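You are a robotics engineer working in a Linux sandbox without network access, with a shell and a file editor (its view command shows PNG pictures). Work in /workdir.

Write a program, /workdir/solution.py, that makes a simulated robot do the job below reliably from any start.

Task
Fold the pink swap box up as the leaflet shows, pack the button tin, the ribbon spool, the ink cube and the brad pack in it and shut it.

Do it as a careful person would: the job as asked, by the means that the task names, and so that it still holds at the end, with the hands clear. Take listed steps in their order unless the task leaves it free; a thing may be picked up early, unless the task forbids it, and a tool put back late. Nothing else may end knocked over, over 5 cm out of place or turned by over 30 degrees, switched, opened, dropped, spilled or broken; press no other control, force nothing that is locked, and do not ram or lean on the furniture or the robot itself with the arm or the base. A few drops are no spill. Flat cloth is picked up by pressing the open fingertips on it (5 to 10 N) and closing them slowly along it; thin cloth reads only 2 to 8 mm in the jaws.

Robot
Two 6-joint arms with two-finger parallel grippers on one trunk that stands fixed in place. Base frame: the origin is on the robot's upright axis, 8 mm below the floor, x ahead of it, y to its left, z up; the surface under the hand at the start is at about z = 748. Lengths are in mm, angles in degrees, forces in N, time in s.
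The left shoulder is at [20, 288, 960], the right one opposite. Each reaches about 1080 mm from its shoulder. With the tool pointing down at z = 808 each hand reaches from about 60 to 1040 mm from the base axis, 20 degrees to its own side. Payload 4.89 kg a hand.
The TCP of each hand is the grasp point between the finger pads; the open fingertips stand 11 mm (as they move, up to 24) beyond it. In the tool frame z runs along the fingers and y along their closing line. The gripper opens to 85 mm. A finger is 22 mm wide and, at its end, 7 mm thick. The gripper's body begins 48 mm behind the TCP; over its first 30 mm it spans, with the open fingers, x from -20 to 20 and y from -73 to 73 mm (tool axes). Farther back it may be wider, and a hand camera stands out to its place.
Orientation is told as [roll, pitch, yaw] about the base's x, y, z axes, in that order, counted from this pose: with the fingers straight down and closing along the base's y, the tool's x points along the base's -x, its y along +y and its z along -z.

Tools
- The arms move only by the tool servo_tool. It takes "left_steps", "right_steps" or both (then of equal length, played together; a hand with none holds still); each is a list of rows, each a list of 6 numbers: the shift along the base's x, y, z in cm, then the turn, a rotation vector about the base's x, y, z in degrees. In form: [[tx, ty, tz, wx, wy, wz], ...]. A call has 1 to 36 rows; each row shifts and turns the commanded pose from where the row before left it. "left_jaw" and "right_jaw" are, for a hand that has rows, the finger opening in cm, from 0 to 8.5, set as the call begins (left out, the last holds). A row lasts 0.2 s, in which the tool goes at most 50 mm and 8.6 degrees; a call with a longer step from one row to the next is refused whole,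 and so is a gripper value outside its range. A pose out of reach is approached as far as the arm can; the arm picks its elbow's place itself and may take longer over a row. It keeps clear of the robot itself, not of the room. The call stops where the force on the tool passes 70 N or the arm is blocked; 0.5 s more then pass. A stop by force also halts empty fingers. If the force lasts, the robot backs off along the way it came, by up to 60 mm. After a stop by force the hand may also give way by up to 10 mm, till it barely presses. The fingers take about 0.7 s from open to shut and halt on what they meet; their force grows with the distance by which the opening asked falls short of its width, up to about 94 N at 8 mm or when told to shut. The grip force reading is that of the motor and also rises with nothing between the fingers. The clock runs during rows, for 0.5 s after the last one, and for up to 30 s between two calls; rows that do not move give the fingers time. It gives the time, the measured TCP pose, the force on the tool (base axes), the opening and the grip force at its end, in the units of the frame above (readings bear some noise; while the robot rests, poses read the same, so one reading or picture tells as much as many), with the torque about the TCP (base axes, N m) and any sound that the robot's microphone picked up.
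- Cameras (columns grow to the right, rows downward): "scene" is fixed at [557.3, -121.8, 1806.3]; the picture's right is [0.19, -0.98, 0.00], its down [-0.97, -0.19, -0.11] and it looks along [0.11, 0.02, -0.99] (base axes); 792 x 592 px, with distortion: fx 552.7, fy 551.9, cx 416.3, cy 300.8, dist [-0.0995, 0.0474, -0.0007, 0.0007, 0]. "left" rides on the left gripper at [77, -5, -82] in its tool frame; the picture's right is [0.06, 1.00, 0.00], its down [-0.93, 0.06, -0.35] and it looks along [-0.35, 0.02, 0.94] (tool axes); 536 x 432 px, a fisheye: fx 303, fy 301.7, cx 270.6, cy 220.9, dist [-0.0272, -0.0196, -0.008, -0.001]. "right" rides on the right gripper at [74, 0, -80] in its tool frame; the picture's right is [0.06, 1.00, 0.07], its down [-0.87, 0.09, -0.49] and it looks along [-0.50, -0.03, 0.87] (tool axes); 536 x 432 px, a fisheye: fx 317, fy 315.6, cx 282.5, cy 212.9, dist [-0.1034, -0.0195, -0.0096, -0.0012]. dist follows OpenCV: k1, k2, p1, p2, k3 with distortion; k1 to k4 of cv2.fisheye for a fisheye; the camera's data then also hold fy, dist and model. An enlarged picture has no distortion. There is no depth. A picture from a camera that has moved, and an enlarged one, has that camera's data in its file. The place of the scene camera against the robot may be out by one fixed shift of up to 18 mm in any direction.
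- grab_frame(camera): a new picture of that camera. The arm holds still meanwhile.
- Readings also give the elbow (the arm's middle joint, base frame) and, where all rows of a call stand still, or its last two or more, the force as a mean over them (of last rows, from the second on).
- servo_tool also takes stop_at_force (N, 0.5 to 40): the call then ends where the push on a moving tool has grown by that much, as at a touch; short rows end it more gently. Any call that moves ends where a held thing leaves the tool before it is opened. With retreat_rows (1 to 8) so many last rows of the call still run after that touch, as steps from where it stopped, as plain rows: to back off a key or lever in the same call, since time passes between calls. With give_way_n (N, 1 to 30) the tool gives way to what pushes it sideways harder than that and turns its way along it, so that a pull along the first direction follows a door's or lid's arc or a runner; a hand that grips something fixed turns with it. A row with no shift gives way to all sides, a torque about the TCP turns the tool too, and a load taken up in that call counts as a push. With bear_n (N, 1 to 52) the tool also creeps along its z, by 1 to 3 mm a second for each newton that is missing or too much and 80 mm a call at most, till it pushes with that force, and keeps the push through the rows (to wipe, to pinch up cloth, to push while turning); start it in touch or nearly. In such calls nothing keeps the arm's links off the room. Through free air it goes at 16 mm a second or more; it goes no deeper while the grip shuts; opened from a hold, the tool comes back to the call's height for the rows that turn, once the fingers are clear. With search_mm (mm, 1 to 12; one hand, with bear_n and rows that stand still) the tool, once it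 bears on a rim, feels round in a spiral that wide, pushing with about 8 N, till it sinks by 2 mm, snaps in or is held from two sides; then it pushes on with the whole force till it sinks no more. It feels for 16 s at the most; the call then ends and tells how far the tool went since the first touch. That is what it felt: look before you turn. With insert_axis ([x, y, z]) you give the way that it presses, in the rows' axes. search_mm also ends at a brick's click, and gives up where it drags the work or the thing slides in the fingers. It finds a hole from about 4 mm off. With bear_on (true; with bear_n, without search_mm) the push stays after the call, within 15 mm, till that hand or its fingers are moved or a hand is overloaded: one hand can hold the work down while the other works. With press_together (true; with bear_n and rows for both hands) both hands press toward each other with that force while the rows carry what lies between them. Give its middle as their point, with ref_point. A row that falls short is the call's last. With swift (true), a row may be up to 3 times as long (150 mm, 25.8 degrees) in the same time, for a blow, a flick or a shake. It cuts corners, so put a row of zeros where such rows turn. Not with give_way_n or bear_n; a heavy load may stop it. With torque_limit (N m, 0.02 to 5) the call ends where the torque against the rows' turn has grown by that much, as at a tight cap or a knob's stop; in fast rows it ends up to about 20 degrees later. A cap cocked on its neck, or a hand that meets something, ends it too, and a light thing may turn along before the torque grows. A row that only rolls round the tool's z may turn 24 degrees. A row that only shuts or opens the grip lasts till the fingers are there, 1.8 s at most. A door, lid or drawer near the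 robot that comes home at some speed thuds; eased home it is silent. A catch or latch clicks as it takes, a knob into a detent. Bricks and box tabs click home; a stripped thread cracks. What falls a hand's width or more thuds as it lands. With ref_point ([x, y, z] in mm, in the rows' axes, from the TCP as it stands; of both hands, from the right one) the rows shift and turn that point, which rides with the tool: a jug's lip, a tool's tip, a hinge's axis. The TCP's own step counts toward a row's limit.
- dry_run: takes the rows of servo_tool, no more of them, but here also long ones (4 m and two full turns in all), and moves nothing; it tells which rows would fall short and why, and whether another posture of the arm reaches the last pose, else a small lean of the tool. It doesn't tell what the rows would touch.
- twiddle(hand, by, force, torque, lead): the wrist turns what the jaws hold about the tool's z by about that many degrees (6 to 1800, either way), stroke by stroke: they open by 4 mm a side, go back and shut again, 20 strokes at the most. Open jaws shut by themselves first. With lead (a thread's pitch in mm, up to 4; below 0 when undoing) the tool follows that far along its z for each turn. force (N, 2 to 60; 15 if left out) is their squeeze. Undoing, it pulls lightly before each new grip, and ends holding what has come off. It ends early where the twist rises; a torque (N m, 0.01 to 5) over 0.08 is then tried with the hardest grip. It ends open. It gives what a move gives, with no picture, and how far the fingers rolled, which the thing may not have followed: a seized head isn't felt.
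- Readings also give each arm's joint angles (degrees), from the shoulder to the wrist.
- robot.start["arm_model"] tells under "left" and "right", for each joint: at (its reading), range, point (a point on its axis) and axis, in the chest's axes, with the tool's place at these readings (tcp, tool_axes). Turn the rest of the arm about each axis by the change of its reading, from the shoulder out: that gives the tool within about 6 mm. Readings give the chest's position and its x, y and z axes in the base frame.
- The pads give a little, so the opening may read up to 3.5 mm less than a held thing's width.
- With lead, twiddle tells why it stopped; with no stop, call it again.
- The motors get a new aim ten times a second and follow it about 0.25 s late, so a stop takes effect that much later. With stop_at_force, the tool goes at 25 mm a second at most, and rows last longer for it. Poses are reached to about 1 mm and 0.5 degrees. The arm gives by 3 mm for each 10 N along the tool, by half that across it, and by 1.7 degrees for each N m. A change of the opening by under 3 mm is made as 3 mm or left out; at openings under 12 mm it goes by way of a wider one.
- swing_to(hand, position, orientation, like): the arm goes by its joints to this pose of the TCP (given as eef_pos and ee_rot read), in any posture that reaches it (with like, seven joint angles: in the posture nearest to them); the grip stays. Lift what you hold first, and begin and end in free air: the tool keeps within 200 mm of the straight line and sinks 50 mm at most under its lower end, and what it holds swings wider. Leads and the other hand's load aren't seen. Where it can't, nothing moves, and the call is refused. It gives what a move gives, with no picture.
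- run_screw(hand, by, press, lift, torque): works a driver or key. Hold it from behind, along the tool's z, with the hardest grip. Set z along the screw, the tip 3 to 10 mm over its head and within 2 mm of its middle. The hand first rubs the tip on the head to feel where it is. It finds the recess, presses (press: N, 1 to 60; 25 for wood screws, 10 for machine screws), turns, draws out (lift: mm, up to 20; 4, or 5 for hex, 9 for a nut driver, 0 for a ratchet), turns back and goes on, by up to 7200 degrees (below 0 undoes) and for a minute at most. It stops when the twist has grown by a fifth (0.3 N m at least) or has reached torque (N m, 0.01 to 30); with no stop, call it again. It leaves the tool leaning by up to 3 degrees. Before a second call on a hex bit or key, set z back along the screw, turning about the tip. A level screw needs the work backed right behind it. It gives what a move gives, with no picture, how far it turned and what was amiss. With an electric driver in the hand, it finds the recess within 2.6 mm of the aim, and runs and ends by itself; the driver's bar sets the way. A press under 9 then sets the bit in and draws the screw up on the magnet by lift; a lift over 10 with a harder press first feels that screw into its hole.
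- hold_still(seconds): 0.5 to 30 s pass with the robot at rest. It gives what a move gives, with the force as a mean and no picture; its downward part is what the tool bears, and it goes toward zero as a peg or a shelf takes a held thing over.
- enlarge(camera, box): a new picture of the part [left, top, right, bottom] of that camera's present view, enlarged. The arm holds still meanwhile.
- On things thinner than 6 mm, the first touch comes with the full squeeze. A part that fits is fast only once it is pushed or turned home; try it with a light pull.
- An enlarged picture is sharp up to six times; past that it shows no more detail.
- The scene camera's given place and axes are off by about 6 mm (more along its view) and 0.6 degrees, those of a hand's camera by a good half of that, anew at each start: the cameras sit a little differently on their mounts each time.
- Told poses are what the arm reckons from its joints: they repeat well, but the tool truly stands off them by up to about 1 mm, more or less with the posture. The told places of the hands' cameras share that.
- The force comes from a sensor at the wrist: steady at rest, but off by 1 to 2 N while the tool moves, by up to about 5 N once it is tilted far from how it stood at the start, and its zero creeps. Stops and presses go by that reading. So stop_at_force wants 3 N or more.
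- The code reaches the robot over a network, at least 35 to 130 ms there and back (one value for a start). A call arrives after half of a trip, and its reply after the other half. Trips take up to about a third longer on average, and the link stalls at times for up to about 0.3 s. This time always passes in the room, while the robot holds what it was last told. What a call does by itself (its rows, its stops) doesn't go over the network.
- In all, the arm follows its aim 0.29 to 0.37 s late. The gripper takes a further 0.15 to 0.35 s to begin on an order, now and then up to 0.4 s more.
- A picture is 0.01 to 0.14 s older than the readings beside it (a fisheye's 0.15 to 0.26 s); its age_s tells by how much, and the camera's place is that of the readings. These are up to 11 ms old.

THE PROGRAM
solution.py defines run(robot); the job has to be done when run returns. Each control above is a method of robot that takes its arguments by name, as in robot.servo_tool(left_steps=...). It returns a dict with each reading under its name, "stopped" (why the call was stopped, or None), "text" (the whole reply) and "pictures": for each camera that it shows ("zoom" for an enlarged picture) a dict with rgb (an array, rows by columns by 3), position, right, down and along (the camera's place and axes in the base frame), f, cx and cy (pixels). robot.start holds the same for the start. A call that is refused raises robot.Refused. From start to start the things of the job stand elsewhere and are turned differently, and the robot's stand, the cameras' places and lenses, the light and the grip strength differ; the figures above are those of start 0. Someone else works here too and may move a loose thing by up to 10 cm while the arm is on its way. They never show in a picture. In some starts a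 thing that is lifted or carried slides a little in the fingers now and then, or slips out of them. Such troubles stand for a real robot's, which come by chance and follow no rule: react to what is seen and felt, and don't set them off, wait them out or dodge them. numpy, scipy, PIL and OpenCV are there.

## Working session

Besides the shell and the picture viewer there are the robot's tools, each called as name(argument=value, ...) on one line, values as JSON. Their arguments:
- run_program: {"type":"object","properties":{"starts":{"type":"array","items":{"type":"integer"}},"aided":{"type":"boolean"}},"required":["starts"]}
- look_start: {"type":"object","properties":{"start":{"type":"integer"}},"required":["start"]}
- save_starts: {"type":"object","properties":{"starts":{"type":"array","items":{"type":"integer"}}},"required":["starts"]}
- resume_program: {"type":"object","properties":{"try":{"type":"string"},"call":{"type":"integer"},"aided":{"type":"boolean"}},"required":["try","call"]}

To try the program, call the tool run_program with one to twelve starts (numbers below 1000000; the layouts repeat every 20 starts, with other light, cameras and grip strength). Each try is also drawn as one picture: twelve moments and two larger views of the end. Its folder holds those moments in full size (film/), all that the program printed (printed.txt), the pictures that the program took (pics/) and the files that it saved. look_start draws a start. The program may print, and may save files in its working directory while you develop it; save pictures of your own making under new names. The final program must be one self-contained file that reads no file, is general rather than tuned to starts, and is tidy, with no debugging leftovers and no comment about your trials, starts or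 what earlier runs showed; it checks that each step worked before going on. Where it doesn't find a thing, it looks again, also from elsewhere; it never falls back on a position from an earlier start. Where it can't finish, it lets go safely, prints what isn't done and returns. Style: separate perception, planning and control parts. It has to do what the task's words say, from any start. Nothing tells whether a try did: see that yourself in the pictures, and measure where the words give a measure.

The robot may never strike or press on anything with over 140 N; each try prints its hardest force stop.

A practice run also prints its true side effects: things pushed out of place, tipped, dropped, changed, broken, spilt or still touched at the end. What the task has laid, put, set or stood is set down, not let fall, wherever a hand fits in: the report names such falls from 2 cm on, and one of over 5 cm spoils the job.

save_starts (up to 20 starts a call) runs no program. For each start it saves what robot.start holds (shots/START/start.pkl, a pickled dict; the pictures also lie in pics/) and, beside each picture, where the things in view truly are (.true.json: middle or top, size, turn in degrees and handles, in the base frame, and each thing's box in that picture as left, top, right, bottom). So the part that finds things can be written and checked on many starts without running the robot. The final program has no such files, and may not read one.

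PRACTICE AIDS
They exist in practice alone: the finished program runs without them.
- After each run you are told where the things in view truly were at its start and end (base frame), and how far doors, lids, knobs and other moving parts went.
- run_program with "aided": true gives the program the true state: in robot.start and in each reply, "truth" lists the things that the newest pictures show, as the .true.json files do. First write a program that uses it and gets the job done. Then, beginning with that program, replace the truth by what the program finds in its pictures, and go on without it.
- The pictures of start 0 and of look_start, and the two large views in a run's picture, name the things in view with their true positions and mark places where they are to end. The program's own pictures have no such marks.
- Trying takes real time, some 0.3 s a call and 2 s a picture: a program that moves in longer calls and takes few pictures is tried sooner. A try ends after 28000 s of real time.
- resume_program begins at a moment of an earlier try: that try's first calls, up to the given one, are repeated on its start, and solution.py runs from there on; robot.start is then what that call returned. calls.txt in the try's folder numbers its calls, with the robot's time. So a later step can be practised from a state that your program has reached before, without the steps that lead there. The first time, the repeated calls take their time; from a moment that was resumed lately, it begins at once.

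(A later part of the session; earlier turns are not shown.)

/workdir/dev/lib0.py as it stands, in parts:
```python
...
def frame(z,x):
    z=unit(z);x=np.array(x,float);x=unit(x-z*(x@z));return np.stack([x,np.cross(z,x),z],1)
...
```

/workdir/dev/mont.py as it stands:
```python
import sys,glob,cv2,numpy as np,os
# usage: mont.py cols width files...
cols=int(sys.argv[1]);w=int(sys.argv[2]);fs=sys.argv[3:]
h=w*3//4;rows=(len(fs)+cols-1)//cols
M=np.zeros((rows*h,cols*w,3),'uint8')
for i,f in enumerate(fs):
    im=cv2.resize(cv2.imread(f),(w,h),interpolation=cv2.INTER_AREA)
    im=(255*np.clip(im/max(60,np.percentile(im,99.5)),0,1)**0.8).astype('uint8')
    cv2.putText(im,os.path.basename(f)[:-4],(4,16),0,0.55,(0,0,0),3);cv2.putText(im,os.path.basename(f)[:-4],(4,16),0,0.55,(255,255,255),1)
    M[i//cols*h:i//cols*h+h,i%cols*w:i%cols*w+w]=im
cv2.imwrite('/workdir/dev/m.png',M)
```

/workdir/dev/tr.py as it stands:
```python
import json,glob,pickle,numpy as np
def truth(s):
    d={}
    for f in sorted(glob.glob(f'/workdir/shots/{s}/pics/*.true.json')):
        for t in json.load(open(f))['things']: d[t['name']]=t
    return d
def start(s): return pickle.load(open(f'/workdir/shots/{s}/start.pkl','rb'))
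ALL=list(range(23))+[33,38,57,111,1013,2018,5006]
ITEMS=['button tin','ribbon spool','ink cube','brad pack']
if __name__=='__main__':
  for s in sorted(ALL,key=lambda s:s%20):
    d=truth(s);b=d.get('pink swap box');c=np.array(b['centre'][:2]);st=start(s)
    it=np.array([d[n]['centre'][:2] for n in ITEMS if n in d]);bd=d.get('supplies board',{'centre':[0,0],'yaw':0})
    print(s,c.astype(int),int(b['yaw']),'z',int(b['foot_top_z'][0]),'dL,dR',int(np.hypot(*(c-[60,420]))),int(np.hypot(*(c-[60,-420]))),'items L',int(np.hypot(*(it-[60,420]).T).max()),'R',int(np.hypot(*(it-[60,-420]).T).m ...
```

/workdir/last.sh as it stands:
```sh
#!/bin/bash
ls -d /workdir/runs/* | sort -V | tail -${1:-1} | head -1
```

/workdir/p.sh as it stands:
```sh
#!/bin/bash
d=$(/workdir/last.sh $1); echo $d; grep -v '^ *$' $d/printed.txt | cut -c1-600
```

```bash
cd /workdir && ./p.sh | cut -c1-260 | head -70; ls runs/024_start0; python3 -c "
import pickle,json
st=pickle.load(open('shots/0/start.pkl','rb'));print(json.dumps(st['arm_model']));print(st.keys());print({k:v for k,v in st['pictures']['left'].items() if k!='rgb'})"; python3 dev/tr.py
```

```text
/workdir/runs/024_start0
[647.   42.2 747.7] -35.01572027237839
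   >> ["left joints allow a turn about the tool's z of: [170.0, -170.0]", "right joints allow a turn about the tool's z of: [110.0, -230.0]"]
   >> ["left joints allow a turn about the tool's z of: [50.0, -290.0]", "right joints allow a turn about the tool's z of: [200.0, -140.0]"]
   >> ["right joints allow a turn about the tool's z of: [200.0, -140.0]"]
   >> ["left joints allow a turn about the tool's z of: [50.0, -290.0]"]
   >> ["right joints allow a turn about the tool's z of: [200.0, -140.0]"]
   >> ["left joints allow a turn about the tool's z of: [50.0, -290.0]"]
0 [6.9 0.4 2.5] bw=0 lf=-0 | [326.4  37.8  -0.6]   >> ["left joints allow a turn about the tool's z of: [50.0, -290.0]"]
A [ 6.7 -0.8  0.1] bw=1.6 lf=-0 | [325.3  38.1  16.4]   >> ["left joints allow a turn about the tool's z of: [50.0, -300.0]"]
AB [ 9.5 -0.8  0.6] bw=1.5 lf=-0 |    >> ["left joints allow a turn about the tool's z of: [40.0, -300.0]"]
B [7.8 0.9 0.5] bw=1.4 lf=-0 | [322.5 -35.4  -0. ] -0.6161670687767582
   >> ["left joints allow a turn about the tool's z of: [40.0, -300.0]"]
8 [ 4.2 -2.8  0.1] bw=4.1 lf=-0 rbe=86 lbe=87.3 60.7 10
   >> ["left joints allow a turn about the tool's z of: [40.0, -300.0]"]
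15 [ 1.6 -0.1 -0.1] bw=8.1 lf=1 rbe=86 lbe=87.3 60.5 11
   >> ["left joints allow a turn about the tool's z of: [40.0, -300.0]"]
25 [-0.6 -0.8 -0.7] bw=14.3 lf=2.1 rbe=86 lbe=87.3 60.5 12
   >> ["left joints allow a turn about the tool's z of: [40.0, -300.0]"]
35 [ 0.4  0.  -0.6] bw=20.8 lf=2.7 rbe=86 lbe=87.3 60.5 13
   >> ["left joints allow a turn about the tool's z of: [40.0, -300.0]"]
50 [ 0.5  0.2 -0.2] bw=33.9 lf=2.8 rbe=86 lbe=87.7 60.5 14
   >> ["left joints allow a turn about the tool's z of: [50.0, -300.0]"]
65 [ 0.7 -0.3 -0.5] bw=49.5 lf=2.7 rbe=87.1 lbe=88.3 60.5 15
   >> ["left joints allow a turn about the tool's z of: [50.0, -290.0]"]
80 [ 0.   0.  -0.4] bw=65.8 l=18.9 lf=2.6 rbe=88.2 60.5 16
   >> ["left joints allow a turn about the tool's z of: [60.0, -290.0]"]
92 [ 0.  -0.2 -0.4] bw=78.9 l=18.2 lf=2.4 rbe=88.9 60.5 17
   >> ["left joints allow a turn about the tool's z of: [40.0, -300.0]"]
rel [-0.7 -0.2 -0.1] bw=27.8 lf=1.4 rbe=86.3 lbe=87.4 60.5 18
   >> ['left hand out of reach, approached as far as the arm can: row 8 (row 8: joint 6 at its end (1 is at the shoulder); short by 6.0 mm and 7.0 degrees)', "left joints allow a turn about the tool's z of: [0.0, -350.0]"]
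down [-0.7 -0.5  0.2] bw=27.8 lf=1.4 rbe=86.3 lbe=87.4 85.2 19
   >> ["left joints allow a turn about the tool's z of: [0.0, -340.0]"]
45 [-0.9 -0.4 -0.2] bw=27.8 lf=1.4 rbe=86.3 lbe=87.4 85.2 20
   >> ["left joints allow a turn about the tool's z of: [0.0, -340.0]"]
60 [-0.8 -0.6  0. ] bw=27.8 lf=1.4 rbe=86.3 lbe=87.4 85.2 21
   >> ["left joints allow a turn about the tool's z of: [10.0, -340.0]"]
75 [-0.7 -0.2  0. ] bw=27.8 l=6 rbe=86.3 lbe=87.4 85.2 22
   >> ["left joints allow a turn about the tool's z of: [10.0, -330.0]"]
90 [-0.5 -0.3  0.2] bw=27.8 l=6 rbe=86.3 lbe=87.4 85.2 23
   >> ["left joints allow a turn about the tool's z of: [10.0, -330.0]"]
40 [-0.9 -0.4 -0.2] bw=27.8 l=6 rbe=86.3 lbe=87.4 40.3 24
   >> ["left joints allow a turn about the tool's z of: [10.0, -330.0]"]
15 [-0.7 -0.   0.2] bw=27.8 l=6 rbe=86.3 lbe=87.4 15.6 25
   >> ["left joints allow a turn about the tool's z of: [10.0, -330.0]"]
0 [-0.6 -0.2  0.3] bw=27.8 l=6 rbe=86.3 lbe=87.4 0.0 26
   >> ["right joints allow a turn about the tool's z of: [200.0, -140.0]"]
   >> ["right joints allow a turn about the tool's z of: [170.0, -170.0]"]
   >> ['left hand out of reach, approached as far as the arm can: row 3 (row 3: joint 6 at its end (1 is at the shoulder); short by 3.0 mm and 4.0 degrees)', "left joints allow a turn about the tool's z of: [0.0, -350.0]"]
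spin [-0.5 -0.6 -0.2] box[647, 42, 749] yaw-35 tilt0 lf=1.4 l=6 rlw=0 llw=0 rbe=86.3 lbe=87.4 bw=27.8 rs=90.1 ls=91.5 [13.4, 30.3, 0.0, 62.7, 93.0, 90.8, -175.3] 29
   >> ["right joints allow a turn about the tool's z of: [180.0, -160.0]"]
at [2.4 0.5 2.6] rlw=0 l=6 lf=1.4 bw=27.8 | [122.7 104.9 130.7] [-0.1, 44.5, 0.0, 79.5, 116.6, 35.5, -8.9]
   >> ["right joints allow a turn about the tool's z of: [180.0, -160.0]"]
30 [2.1 0.3 2.6] rlw=0 l=6 lf=1.4 bw=27.8 |    >> ["right joints allow a turn about the tool's z of: [180.0, -160.0]"]
60 [2.5 0.4 2.6] rlw=0 lf=1.4 bw=27.8 |    >> ["right joints allow a turn about the tool's z of: [180.0, -170.0]"]
90 [2.5 0.4 2.2] lf=1.4 bw=27.8 |    >> ["right joints allow a turn about the tool's z of: [170.0, -170.0]"]
120 [ 2.7 -0.1  2.3] rlw=0 bw=27.8 |    >> ["right joints allow a turn about the tool's z of: [170.0, -170.0]"]
150 [2.4 0.1 2.1] rlw=0 bw=27.8 |    >> ["right joints allow a turn about the tool's z of: [170.0, -170.0]"]
165 [2.  0.5 2.3] rlw=0 bw=27.8 | 5s [2.3 0.4 2.6] rlw=0 bw=27.8 |    >> ["right joints allow a turn about the tool's z of: [190.0, -150.0]"]
rel [2.3 0.3 2.3] rlw=0 l=6 lf=1.4 | 40
   >> ["left joints allow a turn about the tool's z of: [130.0, -210.0]"]
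spin [ 0.  -0.2 -0.2] box[647, 42, 749] yaw-35 tilt0 rs=90.1 wt=81 llw=0 fw=89.5 iw=98.1 ls=91.5 lbe=87.4 l=6 lf=1.4 rbe=86.3 [11.7, 8.6, 0.0, 92.0, 100.2, 89.6, -42.1] 41
   >> ["right joints allow a turn about the tool's z of: [280.0, -70.0]"]
at [-0.4 -0.   1.1] llw=0 l=6 bw=27.8 | [-122.6  106.4  130.5] [23.2, 29.2, 0.0, 135.8, 216.8, 68.1, -106.1]
   >> ["right joints allow a turn about the tool's z of: [280.0, -60.0]"]
30 [0.  0.  1.6] llw=0 l=6 bw=27.8 |    >> ["right joints allow a turn about the tool's z of: [280.0, -60.0]"]
60 [-0.3  0.2  1.1] llw=0 l=6 bw=27.8 |    >> ["right joints allow a turn about the tool's z of: [280.0, -60.0]"]
90 [-0.4 -0.3  1.2] llw=0 l=6 bw=27.8 |    >> ["right joints allow a turn about the tool's z of: [280.0, -60.0]"]
120 [0.  0.1 0.9] llw=0 l=6 bw=27.8 |    >> ["right joints allow a turn about the tool's z of: [280.0, -60.0]"]
150 [-0.2 -0.6  1.7] llw=0 l=6 bw=27.8 |    >> ["right joints allow a turn about the tool's z of: [280.0, -60.0]"]
calls.txt
f1.jpg
f1.pkl
f3.jpg
f3.pkl
film
film.png
pics
printed.txt
solution.py
{"left": {"at": [16.81, 8.75, 0.0, 94.38, 103.08, 90.05, 16.78], "range": [[-170.0, 170.0], [-95.0, 112.0], [0.0, 0.0], [2.0, 164.0], [-66.0, 273.0], [-170.0, 170.0], [-175.0, 175.0]], "point": [[60.0, 420.0, 0.0], [20.1, 287.9, 0.0], [20.1, 287.9, 0.0], [119.9, 394.6, 420.1], [485.3, 284.2, 331.0], [448.6, 162.6, 331.0], [544.3, 133.8, 230.9]], "axis": [[0.0, 0.0, -1.0], [0.2892, 0.9573, 0.0], [0.0, 0.0, 0.0], [0.2892, 0.9573, 0.0], [-0.2892, -0.9573, 0.0], [0.9573, -0.2892, -0.0009], [0.0006, -0.0011, 1.0]], "slides": [false, false, false, false, false, false, false], "tcp": [544.2, 133.9, 88.9], "tool_axes": [[-1.0, 0.0006, 0.0006], [0.0006, 1.0, 0.0011], [-0.0006, 0.0011, -1.0]]}, "right": {"at": [-25.76, -2.86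, 0.0, 110.17, 107.34, 90.0, -25.76], "range": [[-170.0, 170.0], [-95.0, 112.0], [0.0, 0.0], [2.0, 164.0], [-66.0, 273.0], [-170.0, 170.0], [-175.0, 175.0]], "point": [[60.0, -420.0, 0.0], [120.0, -295.7, 0.0], [120.0, -295.7, 0.0], [44.0, -404.5, 424.5], [381.0, -567.1, 307.8], [436.2, -452.7, 307.8], [526.3, -496.2, 207.8]], "axis": [[0.0, 0.0, 1.0], [0.4345, 0.9007, 0.0], [0.0, 0.0, 0.0], [0.4345, 0.9007, 0.0], [-0.4345, -0.9007, 0.0], [-0.9007, 0.4345, -0.0004], [0.0003, -0.0002, -1.0]], "slides": [false, false, false, false, false, false, false], "tcp": [526.4, -496.2, 65.8], "tool_axes": [[-1.0, 0.0, -0.0003], [0.0, 1.0, -0.0002], [0.0003, -0.0002, -1.0]]}}
dict_keys(['stopped', 'text', 't', 'left_eef_pos', 'left_ee_rot', 'left_ft_force', 'left_ft_torque', 'left_opening', 'left_grasp_force', 'left_joint angles', 'left_elbow', 'right_eef_pos', 'right_ee_rot', 'right_ft_force', 'right_ft_torque', 'right_opening', 'right_grasp_force', 'right_joint angles', 'right_elbow', 'chest position', 'chest axes', 'pictures', 'arm_model'])
{'position': array([ 468.2,  129. , 1131.2]), 'right': array([-0.0598,  0.9983,  0.001 ]), 'down': array([0.9348, 0.0556, 0.3509]), 'along': array([ 0.3502,  0.0218, -0.9364]), 'f': 303.0, 'cx': 270.6, 'cy': 220.9, 'fy': 301.7, 'dist': array([-0.0272, -0.0196, -0.008 , -0.001 ]), 'model': 'fisheye', 'age_s': 0.23}
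0 [647  40] -36 z 748 dL,dR 699 745 items L 1057 R 584 728 board [711, -353] 154 cam [ 557 -121 1806]
20 [647  40] -36 z 748 dL,dR 699 745 items L 1057 R 584 728 board [711, -353] 154 cam [-180 1638 1964]
1 [570  82] 7 z 735 dL,dR 611 715 items L 864 R 400 522 board [508, -251] 156 cam [ 465  -90 1830]
21 [570  82] 7 z 735 dL,dR 611 715 items L 864 R 400 522 board [508, -251] 156 cam [ 469  -40 1839]
2 [619  73] -22 z 749 dL,dR 657 745 items L 982 R 526 628 board [0, 0] 0 cam [ 376  -80 1766]
22 [619  73] -22 z 749 dL,dR 657 745 items L 982 R 526 628 board [0, 0] 0 cam [ 354 -175 2131]
3 [583  54] -56 z 749 dL,dR 638 705 items L 905 R 460 574 board [556, -278] -37 cam [ 486 -190 1760]
4 [565 141] -13 z 733 dL,dR 576 754 items L 893 R 533 630 board [0, 0] 0 cam [ 495 -292 1754]
5 [506 -50] -35 z 749 dL,dR 647 579 items L 951 R 459 561 board [570, -330] 109 cam [ 306 -225 1779]
6 [611 -58] -109 z 738 dL,dR 729 659 items L 1042 R 571 647 board [661, -344] -104 cam [ 583 -420 1716]
5006 [611 -58] -109 z 738 dL,dR 729 659 items L 1042 R 571 647 board [661, -344] -104 cam [ 455 -209 1730]
7 [679 -21] -33 z 730 dL,dR 760 736 items L 1081 R 576 693 board [0, 0] 0 cam [ 490 -164 1776]
8 [ 593 -113] -109 z 749 dL,dR 753 615 items L 1031 R 523 622 board [630, -384] 93 cam [ 569 -456 1773]
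9 [544  93] -70 z 745 dL,dR 584 705 items L 858 R 406 503 board [471, -258] -120 cam [ 415 -225 1773]
10 [596 -17] -74 z 730 dL,dR 691 670 items L 1029 R 540 631 board [0, 0] 0 cam [ 461 -246 1723]
11 [519  -1] -144 z 740 dL,dR 622 621 items L 928 R 334 420 board [432, -366] 52 cam [  52 -161 2100]
111 [519  -1] -144 z 740 dL,dR 622 621 items L 928 R 334 420 board [432, -366] 52 cam [ 231 -249 1775]
12 [610 -37] -87 z 741 dL,dR 715 670 items L 1086 R 622 745 board [744, -390] 147 cam [ 475 -389 1732]
13 [486 154] -81 z 750 dL,dR 502 714 items L 840 R 580 670 board [628, -142] 38 cam [ 469   66 1816]
33 [486 154] -81 z 750 dL,dR 502 714 items L 840 R 580 670 board [628, -142] 38 cam [ 423 -218 1773]
1013 [486 154] -81 z 750 dL,dR 502 714 items L 840 R 580 670 board [628, -142] 38 cam [ 339 -155 1781]
14 [ 503 -179] -55 z 749 dL,dR 745 504 items L 1055 R 314 386 board [405, -509] -108 cam [ 237 -410 1773]
15 [671  24] 20 z 737 dL,dR 728 755 items L 976 R 501 649 board [0, 0] 0 cam [ 517 -281 1803]
16 [544 -21] 28 z 744 dL,dR 654 627 items L 970 R 467 581 board [0, 0] 0 cam [ 146    6 2122]
17 [692 353] -30 z 730 dL,dR 635 998 items L 912 R 949 1050 board [0, 0] 0 cam [ 691   59 1782]
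57 [692 353] -30 z 730 dL,dR 635 998 items L 912 R 949 1050 board [0, 0] 0 cam [ 603  -42 1740]
18 [779 248] 151 z 732 dL,dR 739 981 items L 1051 R 831 961 board [914, -137] -119 cam [ 678  -83 1752]
38 [780 248] 151 z 732 dL,dR 740 982 items L 1051 R 830 961 board [0, 0] 0 cam [ 757 -124 1765]
2018 [779 248] 151 z 732 dL,dR 739 981 items L 1051 R 831 961 board [914, -137] -119 cam [ 656  -96 1758]
19 [ 649 -106] -126 z 737 dL,dR 789 667 items L 1068 R 486 629 board [624, -423] -156 cam [ 200 -291 2028]
```

```bash
cd /workdir && python3 dev/lay.py >/dev/null; cp dev/m.png dev/layouts.png
```

```text
(no output)
```

View /workdir/dev/layouts.png

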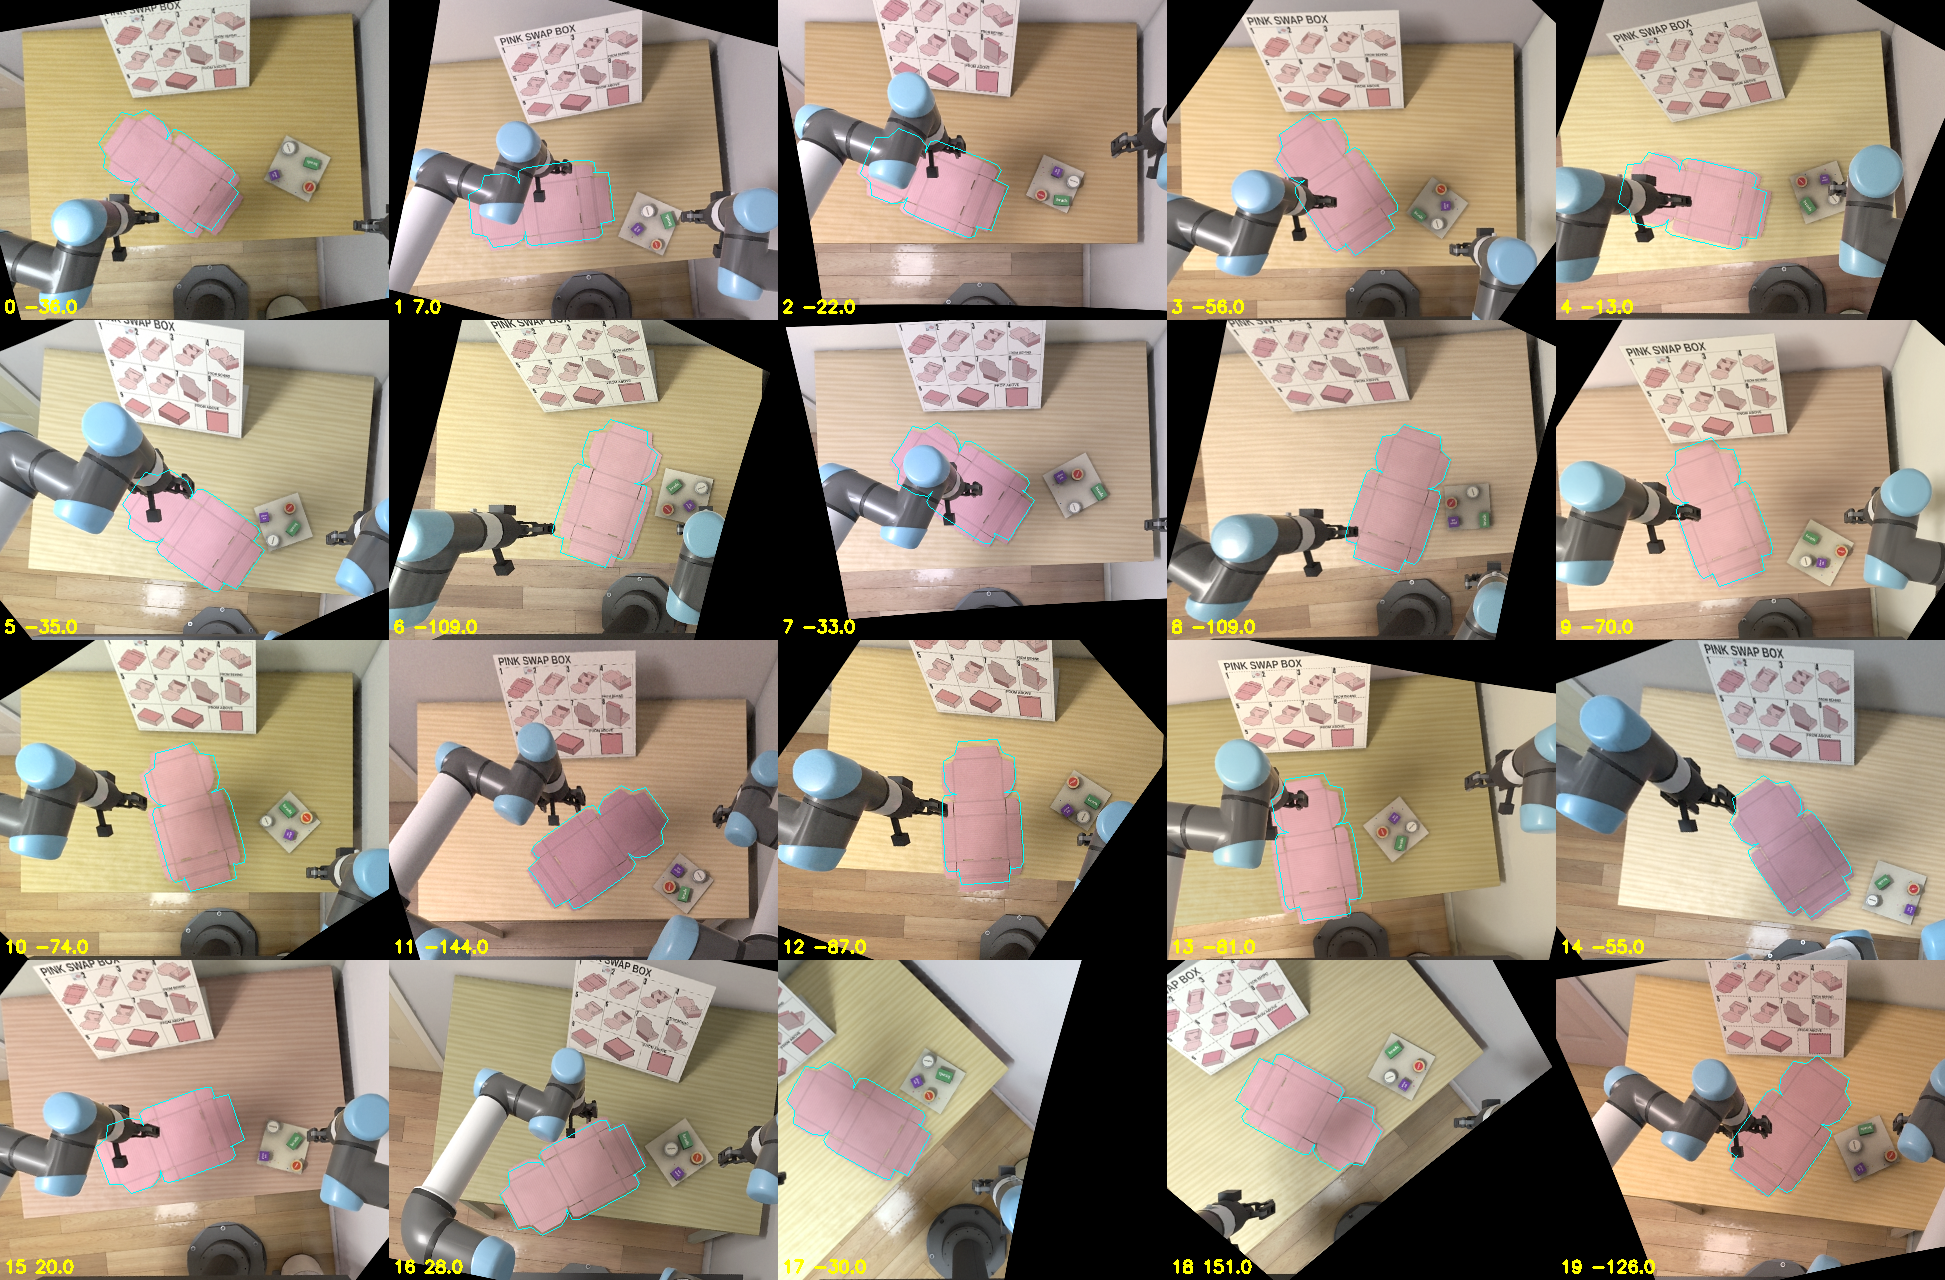

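```bash
cd /workdir && python3 dev/mont.py 4 450 shots/{0,2,9,11,15,14,19,20}/pics/*_left.png shots/{1,4,11,12}/pics/*_right.png; python3 -c "
import sys;sys.path.insert(0,'dev')
from tr import *
from scipy.spatial.transform import Rotation as Rot
np.set_printoptions(precision=2,suppress=True)
for s in ALL:
    st=start(s);o=[]
    for h in('left','right'):
        R=Rot.from_euler('xyz',st[h+'_ee_rot'],degrees=True).as_matrix()@np.diag([-1,1,-1]);c=st['pictures'][h]
        o+=[(R.T@(c['position']-st[h+'_eef_pos'])).round(),R.T@c['along'],int(c['f']),c.get('model','')[:4],c['rgb'].shape[:2]]
    print(s,*o,truth(s)['pink swap box']['size'],int(st['left_eef_pos'][2]),int(st['right_eef_pos'][2]))
"
```

```text
0 [ 76.  -5. -82.] [-0.35  0.02  0.94] 303 fish (432, 536) [ 73.  -0. -80.] [-0.5  -0.03  0.87] 317 fish (432, 536) [183.0, 163.0, 3.0] 1048 1026
1 [ 75.   1. -80.] [-0.48  0.    0.88] 276 fish (432, 536) [ 79.   1. -82.] [-0.46 -0.06  0.89] 294 fish (432, 536) [183.0, 163.0, 3.0] 994 1054
2 [ 80.  -0. -84.] [-0.46 -0.06  0.89] 301 fish (432, 536) [ 74.  -6. -82.] [-0.36  0.06  0.93] 280 fish (432, 536) [183.0, 163.0, 3.0] 984 1039
3 [ 75.   6. -83.] [-0.38 -0.05  0.93] 310 fish (432, 536) [ 84.  -4. -83.] [-0.42 -0.06  0.91] 305 fish (432, 536) [183.0, 163.0, 3.0] 987 1013
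4 [ 82.   1. -82.] [-0.44 -0.04  0.9 ] 279 fish (432, 536) [ 80.   0. -84.] [-0.38 -0.04  0.92] 312 fish (432, 536) [183.0, 163.0, 3.0] 1031 1075
5 [ 80.   2. -85.] [-0.38 -0.01  0.93] 292 fish (432, 536) [ 74.  -3. -81.] [-0.35 -0.06  0.93] 307 fish (432, 536) [183.0, 163.0, 3.0] 1077 993
6 [ 81.  -1. -84.] [-0.4  -0.01  0.92] 290 fish (432, 536) [ 77.  -3. -83.] [-0.51  0.    0.86] 304 fish (432, 536) [183.0, 163.0, 3.0] 1057 1005
7 [ 82.  -4. -83.] [-0.41  0.03  0.91] 285 fish (432, 536) [ 77.  -6. -81.] [-0.48 -0.    0.88] 288 fish (432, 536) [183.0, 163.0, 3.0] 970 1027
8 [ 77.  -2. -86.] [-0.41  0.    0.91] 283 fish (432, 536) [ 75.  -0. -83.] [-0.5   0.    0.87] 290 fish (432, 536) [183.0, 163.0, 3.0] 1044 1016
9 [ 79.  -2. -82.] [-0.49 -0.04  0.87] 319 fish (432, 536) [ 76.  -4. -79.] [-0.43 -0.01  0.9 ] 296 fish (432, 536) [183.0, 163.0, 3.0] 1063 1043
10 [ 77.  -3. -86.] [-0.49  0.07  0.87] 299 fish (432, 536) [ 82.   5. -82.] [-0.5  -0.    0.86] 303 fish (432, 536) [183.0, 163.0, 3.0] 982 1034
11 [ 77.   3. -86.] [-0.48  0.02  0.88] 284 fish (432, 536) [ 80.   2. -85.] [-0.51 -0.04  0.86] 293 fish (432, 536) [183.0, 163.0, 3.0] 1046 992
12 [ 77.  -1. -83.] [-0.38 -0.01  0.93] 293 fish (432, 536) [ 75.   5. -80.] [-0.42 -0.01  0.91] 308 fish (432, 536) [183.0, 163.0, 3.0] 1014 995
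13 [ 83.   5. -82.] [-0.5   0.05  0.86] 314 fish (432, 536) [ 74.   5. -79.] [-0.41  0.01  0.91] 306 fish (432, 536) [183.0, 163.0, 3.0] 1092 1015
14 [ 78.  -3. -82.] [-0.42  0.06  0.9 ] 286 fish (432, 536) [ 79.   3. -86.] [-0.42 -0.06  0.91] 297 fish (432, 536) [183.0, 163.0, 3.0] 1065 1040
15 [ 79.  -6. -83.] [-0.37  0.04  0.93] 295 fish (432, 536) [ 78.   5. -85.] [-0.5   0.03  0.86] 305 fish (432, 536) [183.0, 163.0, 3.0] 987 1046
16 [ 81.   1. -80.] [-0.41 -0.03  0.91] 288 fish (432, 536) [ 75.   2. -85.] [-0.48  0.05  0.88] 304 fish (432, 536) [183.0, 163.0, 3.0] 983 1086
17 [ 74.   4. -82.] [-0.43 -0.02  0.9 ] 281 fish (432, 536) [ 75.  -5. -84.] [-0.46  0.05  0.89] 273 fish (432, 536) [183.0, 163.0, 3.0] 1071 1028
18 [ 78.   5. -80.] [-0.47 -0.03  0.88] 283 fish (432, 536) [ 78.   3. -85.] [-0.37  0.06  0.93] 292 fish (432, 536) [183.0, 163.0, 3.0] 1048 983
19 [ 79.  -6. -86.] [-0.37 -0.04  0.93] 306 fish (432, 536) [ 73.  -2. -80.] [-0.48  0.04  0.88] 304 fish (432, 536) [183.0, 163.0, 3.0] 1058 1048
20 [ 81.   2. -82.] [-0.47  0.04  0.88] 304 fish (432, 536) [ 75.   0. -82.] [-0.42 -0.04  0.91] 300 fish (432, 536) [183.0, 163.0, 3.0] 1039 1037
21 [ 82.   6. -85.] [-0.41  0.01  0.91] 311 fish (432, 536) [ 75.   3. -84.] [-0.43  0.04  0.9 ] 293 fish (432, 536) [183.0, 163.0, 3.0] 984 986
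22 [ 79.  -2. -86.] [-0.45  0.06  0.89] 286 fish (432, 536) [ 82.  -2. -85.] [-0.38  0.03  0.92] 303 fish (432, 536) [183.0, 163.0, 3.0] 1017 1072
33 [ 82.   4. -82.] [-0.49 -0.06  0.87] 272 fish (432, 536) [ 80.  -1. -82.] [-0.42 -0.    0.91] 289 fish (432, 536) [183.0, 163.0, 3.0] 1056 993
38 [ 79.  -4. -85.] [-0.48 -0.    0.88] 285 fish (432, 536) [ 73.  -5. -79.] [-0.41  0.07  0.91] 287 fish (432, 536) [183.0, 163.0, 3.0] 970 1010
57 [ 81.  -1. -87.] [-0.46  0.04  0.89] 297 fish (432, 536) [ 82.  -1. -84.] [-0.43  0.06  0.9 ] 288 fish (432, 536) [183.0, 163.0, 3.0] 998 1056
111 [ 77.  -3. -80.] [-0.42 -0.06  0.91] 292 fish (432, 536) [ 80.  -0. -81.] [-0.45  0.03  0.89] 289 fish (432, 536) [183.0, 163.0, 3.0] 1047 1068
1013 [ 83.  -0. -83.] [-0.46  0.01  0.89] 270 fish (432, 536) [ 82.   4. -86.] [-0.4  -0.    0.92] 285 fish (432, 536) [183.0, 163.0, 3.0] 1049 996
2018 [ 76.   1. -86.] [-0.4   0.04  0.92] 297 fish (432, 536) [ 84.   4. -85.] [-0.44 -0.05  0.9 ] 291 fish (432, 536) [183.0, 163.0, 3.0] 1000 1025
5006 [ 82.   1. -82.] [-0.45  0.04  0.89] 302 fish (432, 536) [ 75.  -1. -82.] [-0.42  0.03  0.91] 286 fish (432, 536) [183.0, 163.0, 3.0] 1080 995
```

View /workdir/dev/m.png

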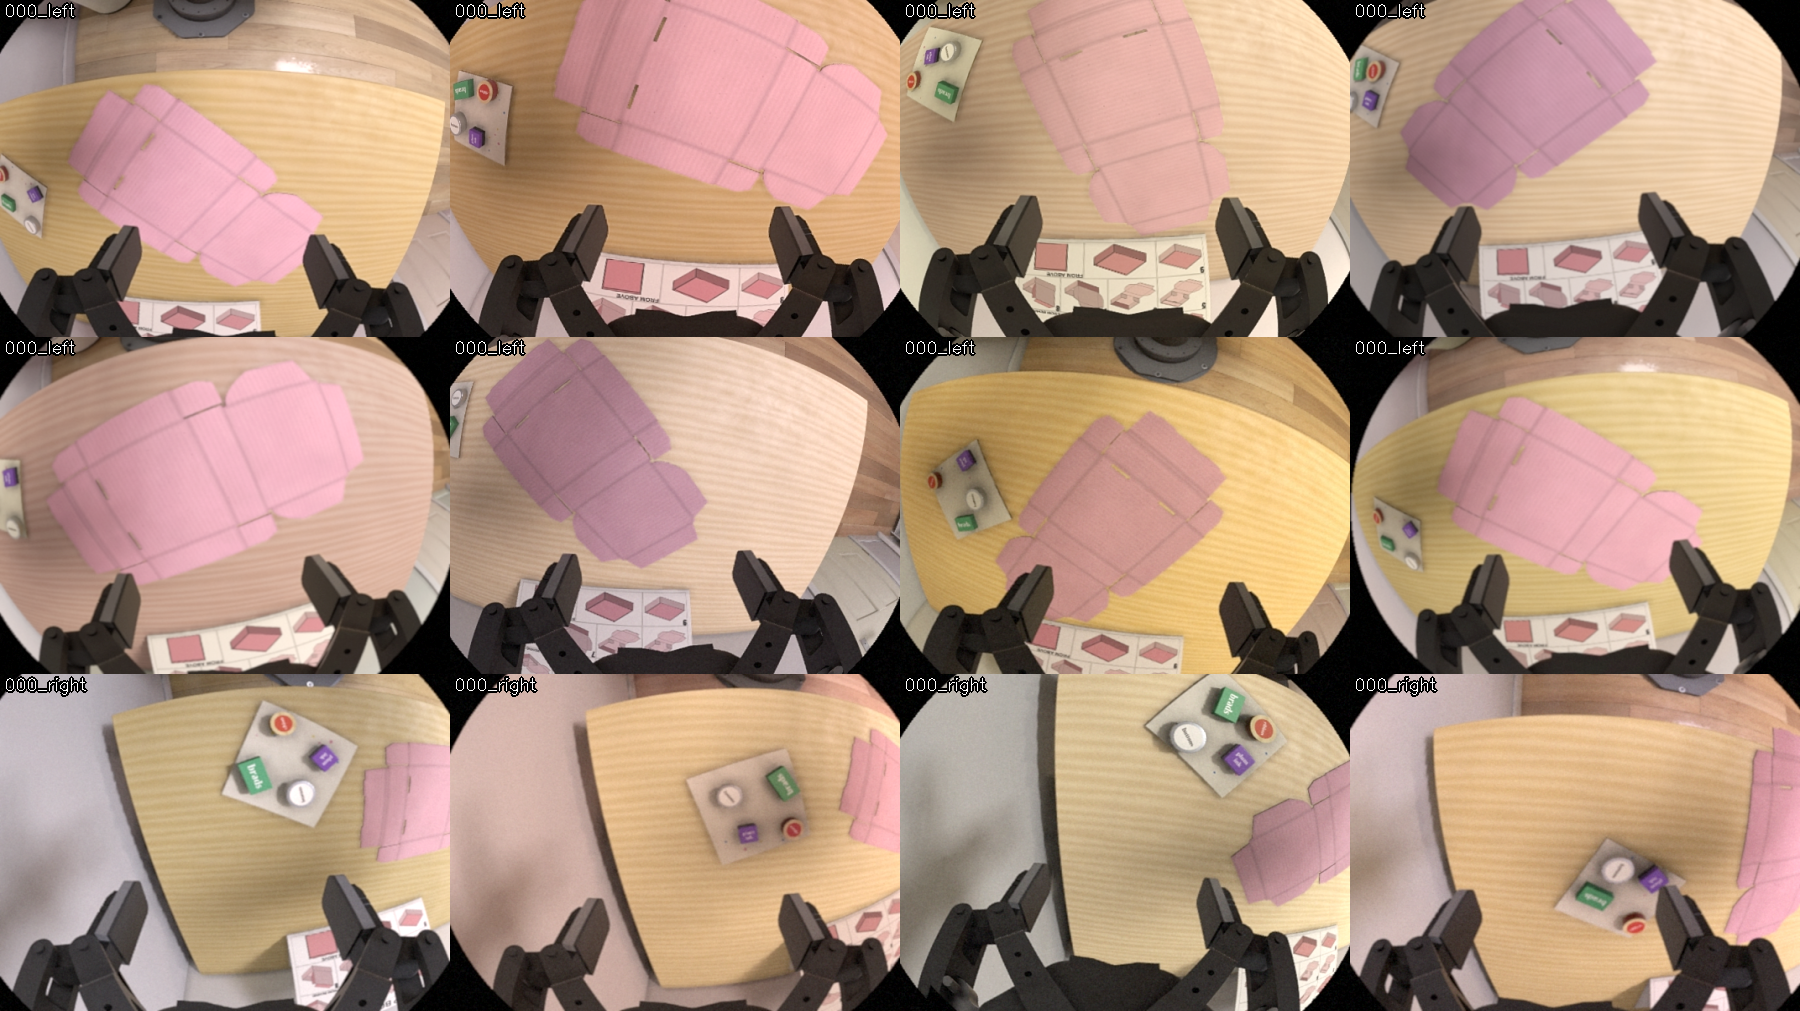

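```bash
mkdir -p /workdir/src && cd /workdir/src && cat > 00_head.py <<'EOF'
"""Fold the pink swap box as its leaflet shows, pack the four supplies in it and shut it.

Parts: geometry, models (box and arms), perception, planning, control, and the job itself.
Lengths are in mm, angles in degrees, forces in N. A pose is a 4 x 4 matrix in the base frame.
"""
import copy
import itertools
from collections import namedtuple

import cv2
import numpy as np
from scipy import ndimage
from scipy.spatial import cKDTree
from scipy.spatial.transform import Rotation


class Trouble(Exception):
    """The job cannot go on."""


# ======================================================================================
# Geometry
# ======================================================================================

X, Y, Z = np.eye(3)
DOWN = np.diag([-1.0, 1.0, -1.0, 1.0])


def unit(vector):
    vector = np.asarray(vector, float)
    return vector / np.maximum(np.linalg.norm(vector, axis=-1, keepdims=True), 1e-9)


def cos(degrees):
    return np.cos(np.radians(degrees))


def sin(degrees):
    return np.sin(np.radians(degrees))


def atan2(y, x):
    return np.degrees(np.arctan2(y, x))


def wrap(degrees):
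    return (degrees + 180) % 360 - 180


def shift(x=0.0, y=0.0, z=0.0):
    pose = np.eye(4)
    pose[:3, 3] = x, y, z
    return pose


def turn(axis, degrees=1.0):
    pose = np.eye(4)
    pose[:3, :3] = cv2.Rodrigues(np.radians(degrees) * np.asarray(axis, float))[0]
    return pose


def tilt(degrees, toward=0.0):
    """The turn that makes the z axis lean toward a bearing in the xy plane."""
    return turn([-sin(toward), cos(toward), 0], degrees)


def carry(pose, points):
    return np.asarray(points, float) @ pose[:3, :3].T + pose[:3, 3]


def inverse(pose):
    return np.linalg.inv(pose)


def difference(start, end):
    """The shift and the rotation vector that lead from one pose to another."""
    spin = Rotation.from_matrix(end[:3, :3] @ start[:3, :3].T).as_rotvec(degrees=True)
    return end[:3, 3] - start[:3, 3], spin


def steps(first, last, stride):
    """Even steps from first to last, both included, none longer than stride."""
    return np.linspace(first, last, max(2, int(np.ceil(abs(last - first) / stride)) + 1))


def along_outline(corners, stride):
    """Points round a closed polygon."""
    corners = np.asarray(corners, float)
    sides = zip(corners, np.roll(corners, -1, axis=0))
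    return np.vstack([np.linspace(a, b, int(np.linalg.norm(b - a) / stride) + 1, endpoint=False)
                      for a, b in sides])


EOF
cd /workdir; cat dev/rect0.py; python3 -c "
import cv2;print(cv2.imread('dev/blank.png').shape)"
```

```text
import pickle,numpy as np,cv2
p=pickle.load(open('/workdir/runs/002_start0/z.pkl','rb'))['blank']
a=np.radians(-35.9);c=np.array([647.3,40,750.7]);R=np.array([[np.cos(a),-np.sin(a),0],[np.sin(a),np.cos(a),0],[0,0,1]])
s=3
ys=np.arange(-210,350,1/s);xs=np.arange(-160,160,1/s)
Y,X=np.meshgrid(ys,xs)
P=np.stack([X,Y,0*X],-1)@R.T+c-p['position']
u=p['f']*(P@p['right'])/(P@p['along'])+p['cx'];v=p['f']*(P@p['down'])/(P@p['along'])+p['cy']
im=cv2.remap(p['rgb'],u.astype('f'),v.astype('f'),cv2.INTER_CUBIC)
im=np.clip(im*1.5,0,255).astype('uint8')
m=cv2.GaussianBlur(im[...,2].astype('f')-im[...,1],(0,0),1.5)>-20
cs,_=cv2.findContours(m.astype('uint8'),cv2.RETR_LIST,cv2.CHAIN_APPROX_NONE)
for k in sorted(cs,key=len)[-3:]:
    q=cv2.approxPolyDP(k,2.2,True)[:,0]
    print([(round(xs[b],1).item(),round(ys[a],1).item()) for a,b in q])
cv2.imwrite('/workdir/dev/r.png',im[...,::-1])
(1176, 1584, 3)
```

View /workdir/dev/blank.png

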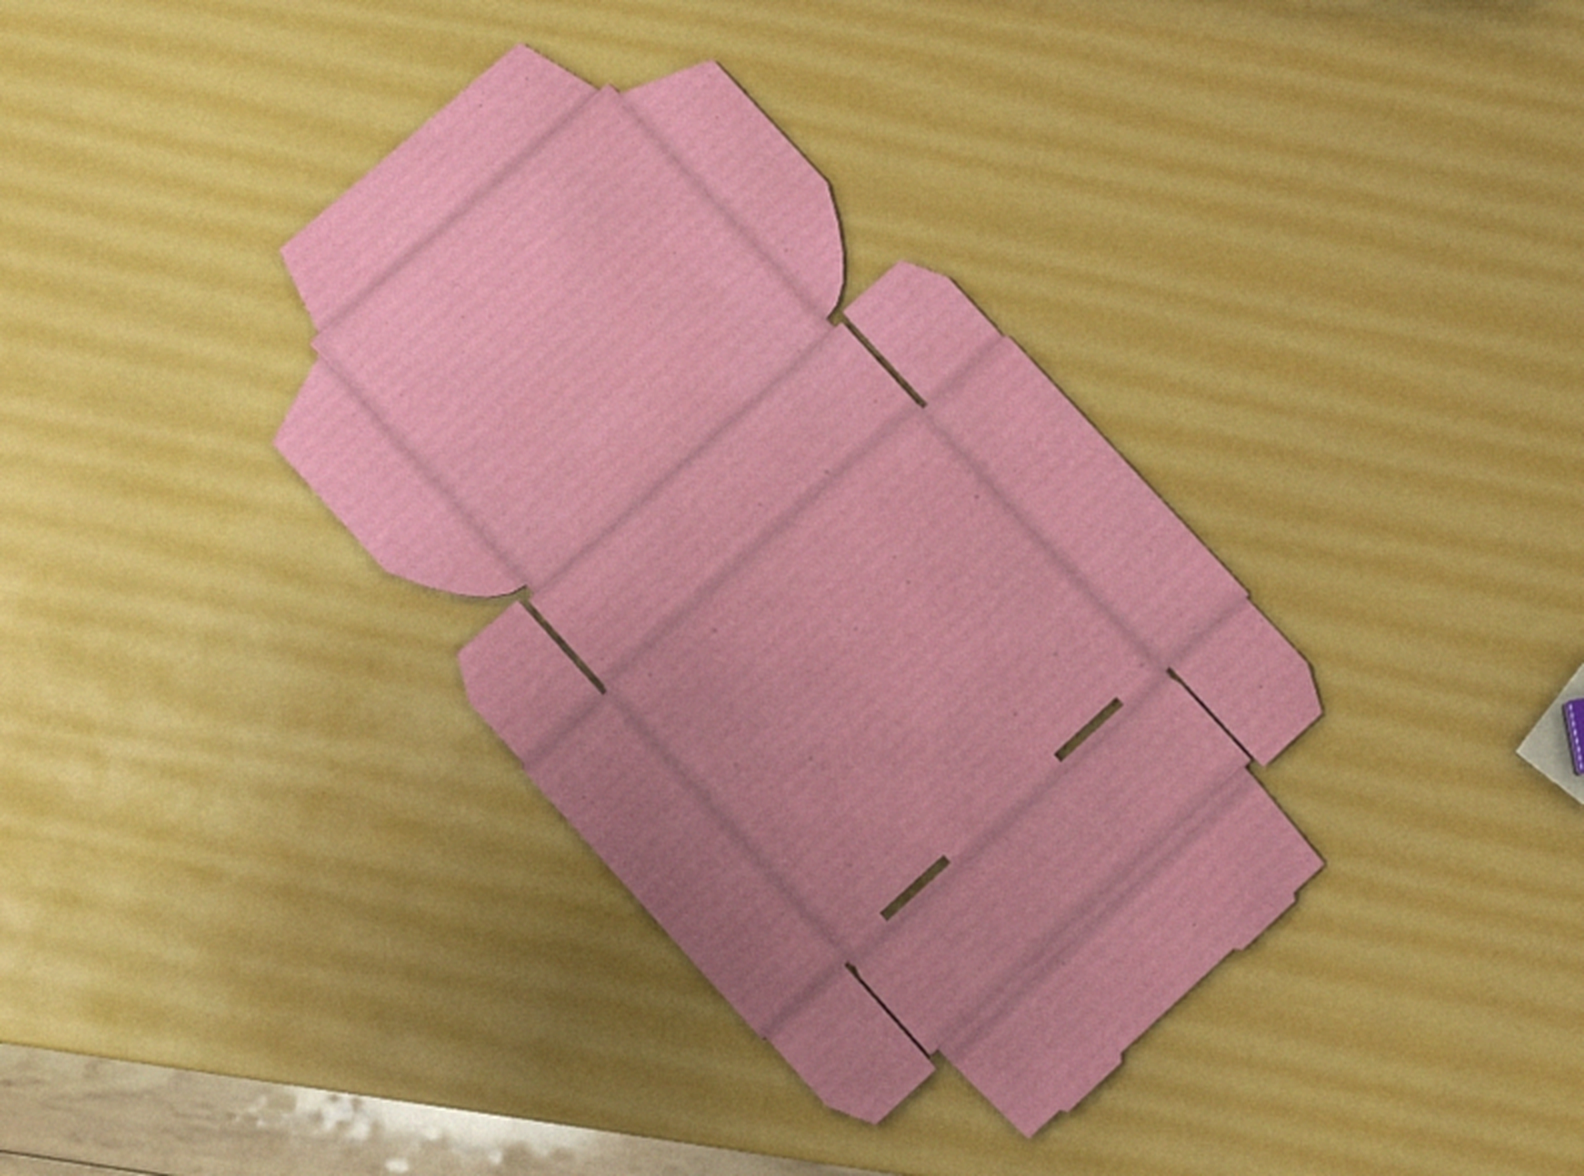

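```bash
cd /workdir; python3 dev/rect0.py
```

```text
[(-160.0, -164.3), (-160.0, -210.0), (-111.7, -210.0)]
[(48.3, 349.7), (159.7, 246.0), (159.7, 349.7)]
[(-89.0, -208.0), (-74.0, -208.3), (-72.0, -210.0), (-37.3, -210.0), (-34.0, -208.3), (27.0, -208.7), (28.3, -210.0), (64.0, -210.0), (65.0, -209.0), (80.3, -208.7), (81.7, -207.3), (85.3, -156.3), (89.0, -155.3), (90.3, -159.3), (93.3, -160.7), (123.7, -161.0), (126.3, -159.0), (135.3, -141.3), (135.7, -103.3), (137.7, -100.0), (138.7, 30.0), (138.3, 52.7), (136.3, 58.0), (136.7, 91.7), (130.3, 105.7), (125.3, 113.0), (93.3, 113.7), (91.7, 112.7), (90.3, 107.3), (85.0, 111.7), (86.3, 115.0), (92.7, 116.3), (100.0, 121.0), (108.3, 129.7), (118.3, 144.3), (126.0, 159.7), (126.7, 235.0), (124.7, 239.0), (86.0, 255.0), (85.0, 260.3), (80.7, 262.3), (79.0, 264.3), (69.7, 299.0), (67.3, 302.7), (-71.0, 303.7), (-72.7, 302.0), (-83.3, 265.0), (-84.7, 263.3), (-89.7, 261.3), (-90.3, 256.0), (-125.0, 242.3), (-130.7, 239.0), (-131.3, 162.3), (-123.3, 145.7), (-114.0, 131.3), (-106.3, 123.0), (-100.7, 119.0), (-92.3, 116.0), (-91.0, 113.7), (-96.3, 109.0), (-97.0, 113.0), (-99.0, 114.7), (-132.0, 114.3), (-142.3, 95.3), (-143.0, 60.0), (-145.0, 53.7), (-146.3, -88.3), (-146.0, -98.0), (-144.0, -102.3), (-144.3, -137.7), (-143.0, -142.7), (-135.3, -157.7), (-132.7, -159.7), (-100.3, -159.7), (-97.3, -154.3), (-94.7, -155.3), (-93.0, -167.7), (-90.7, -206.3)]
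```

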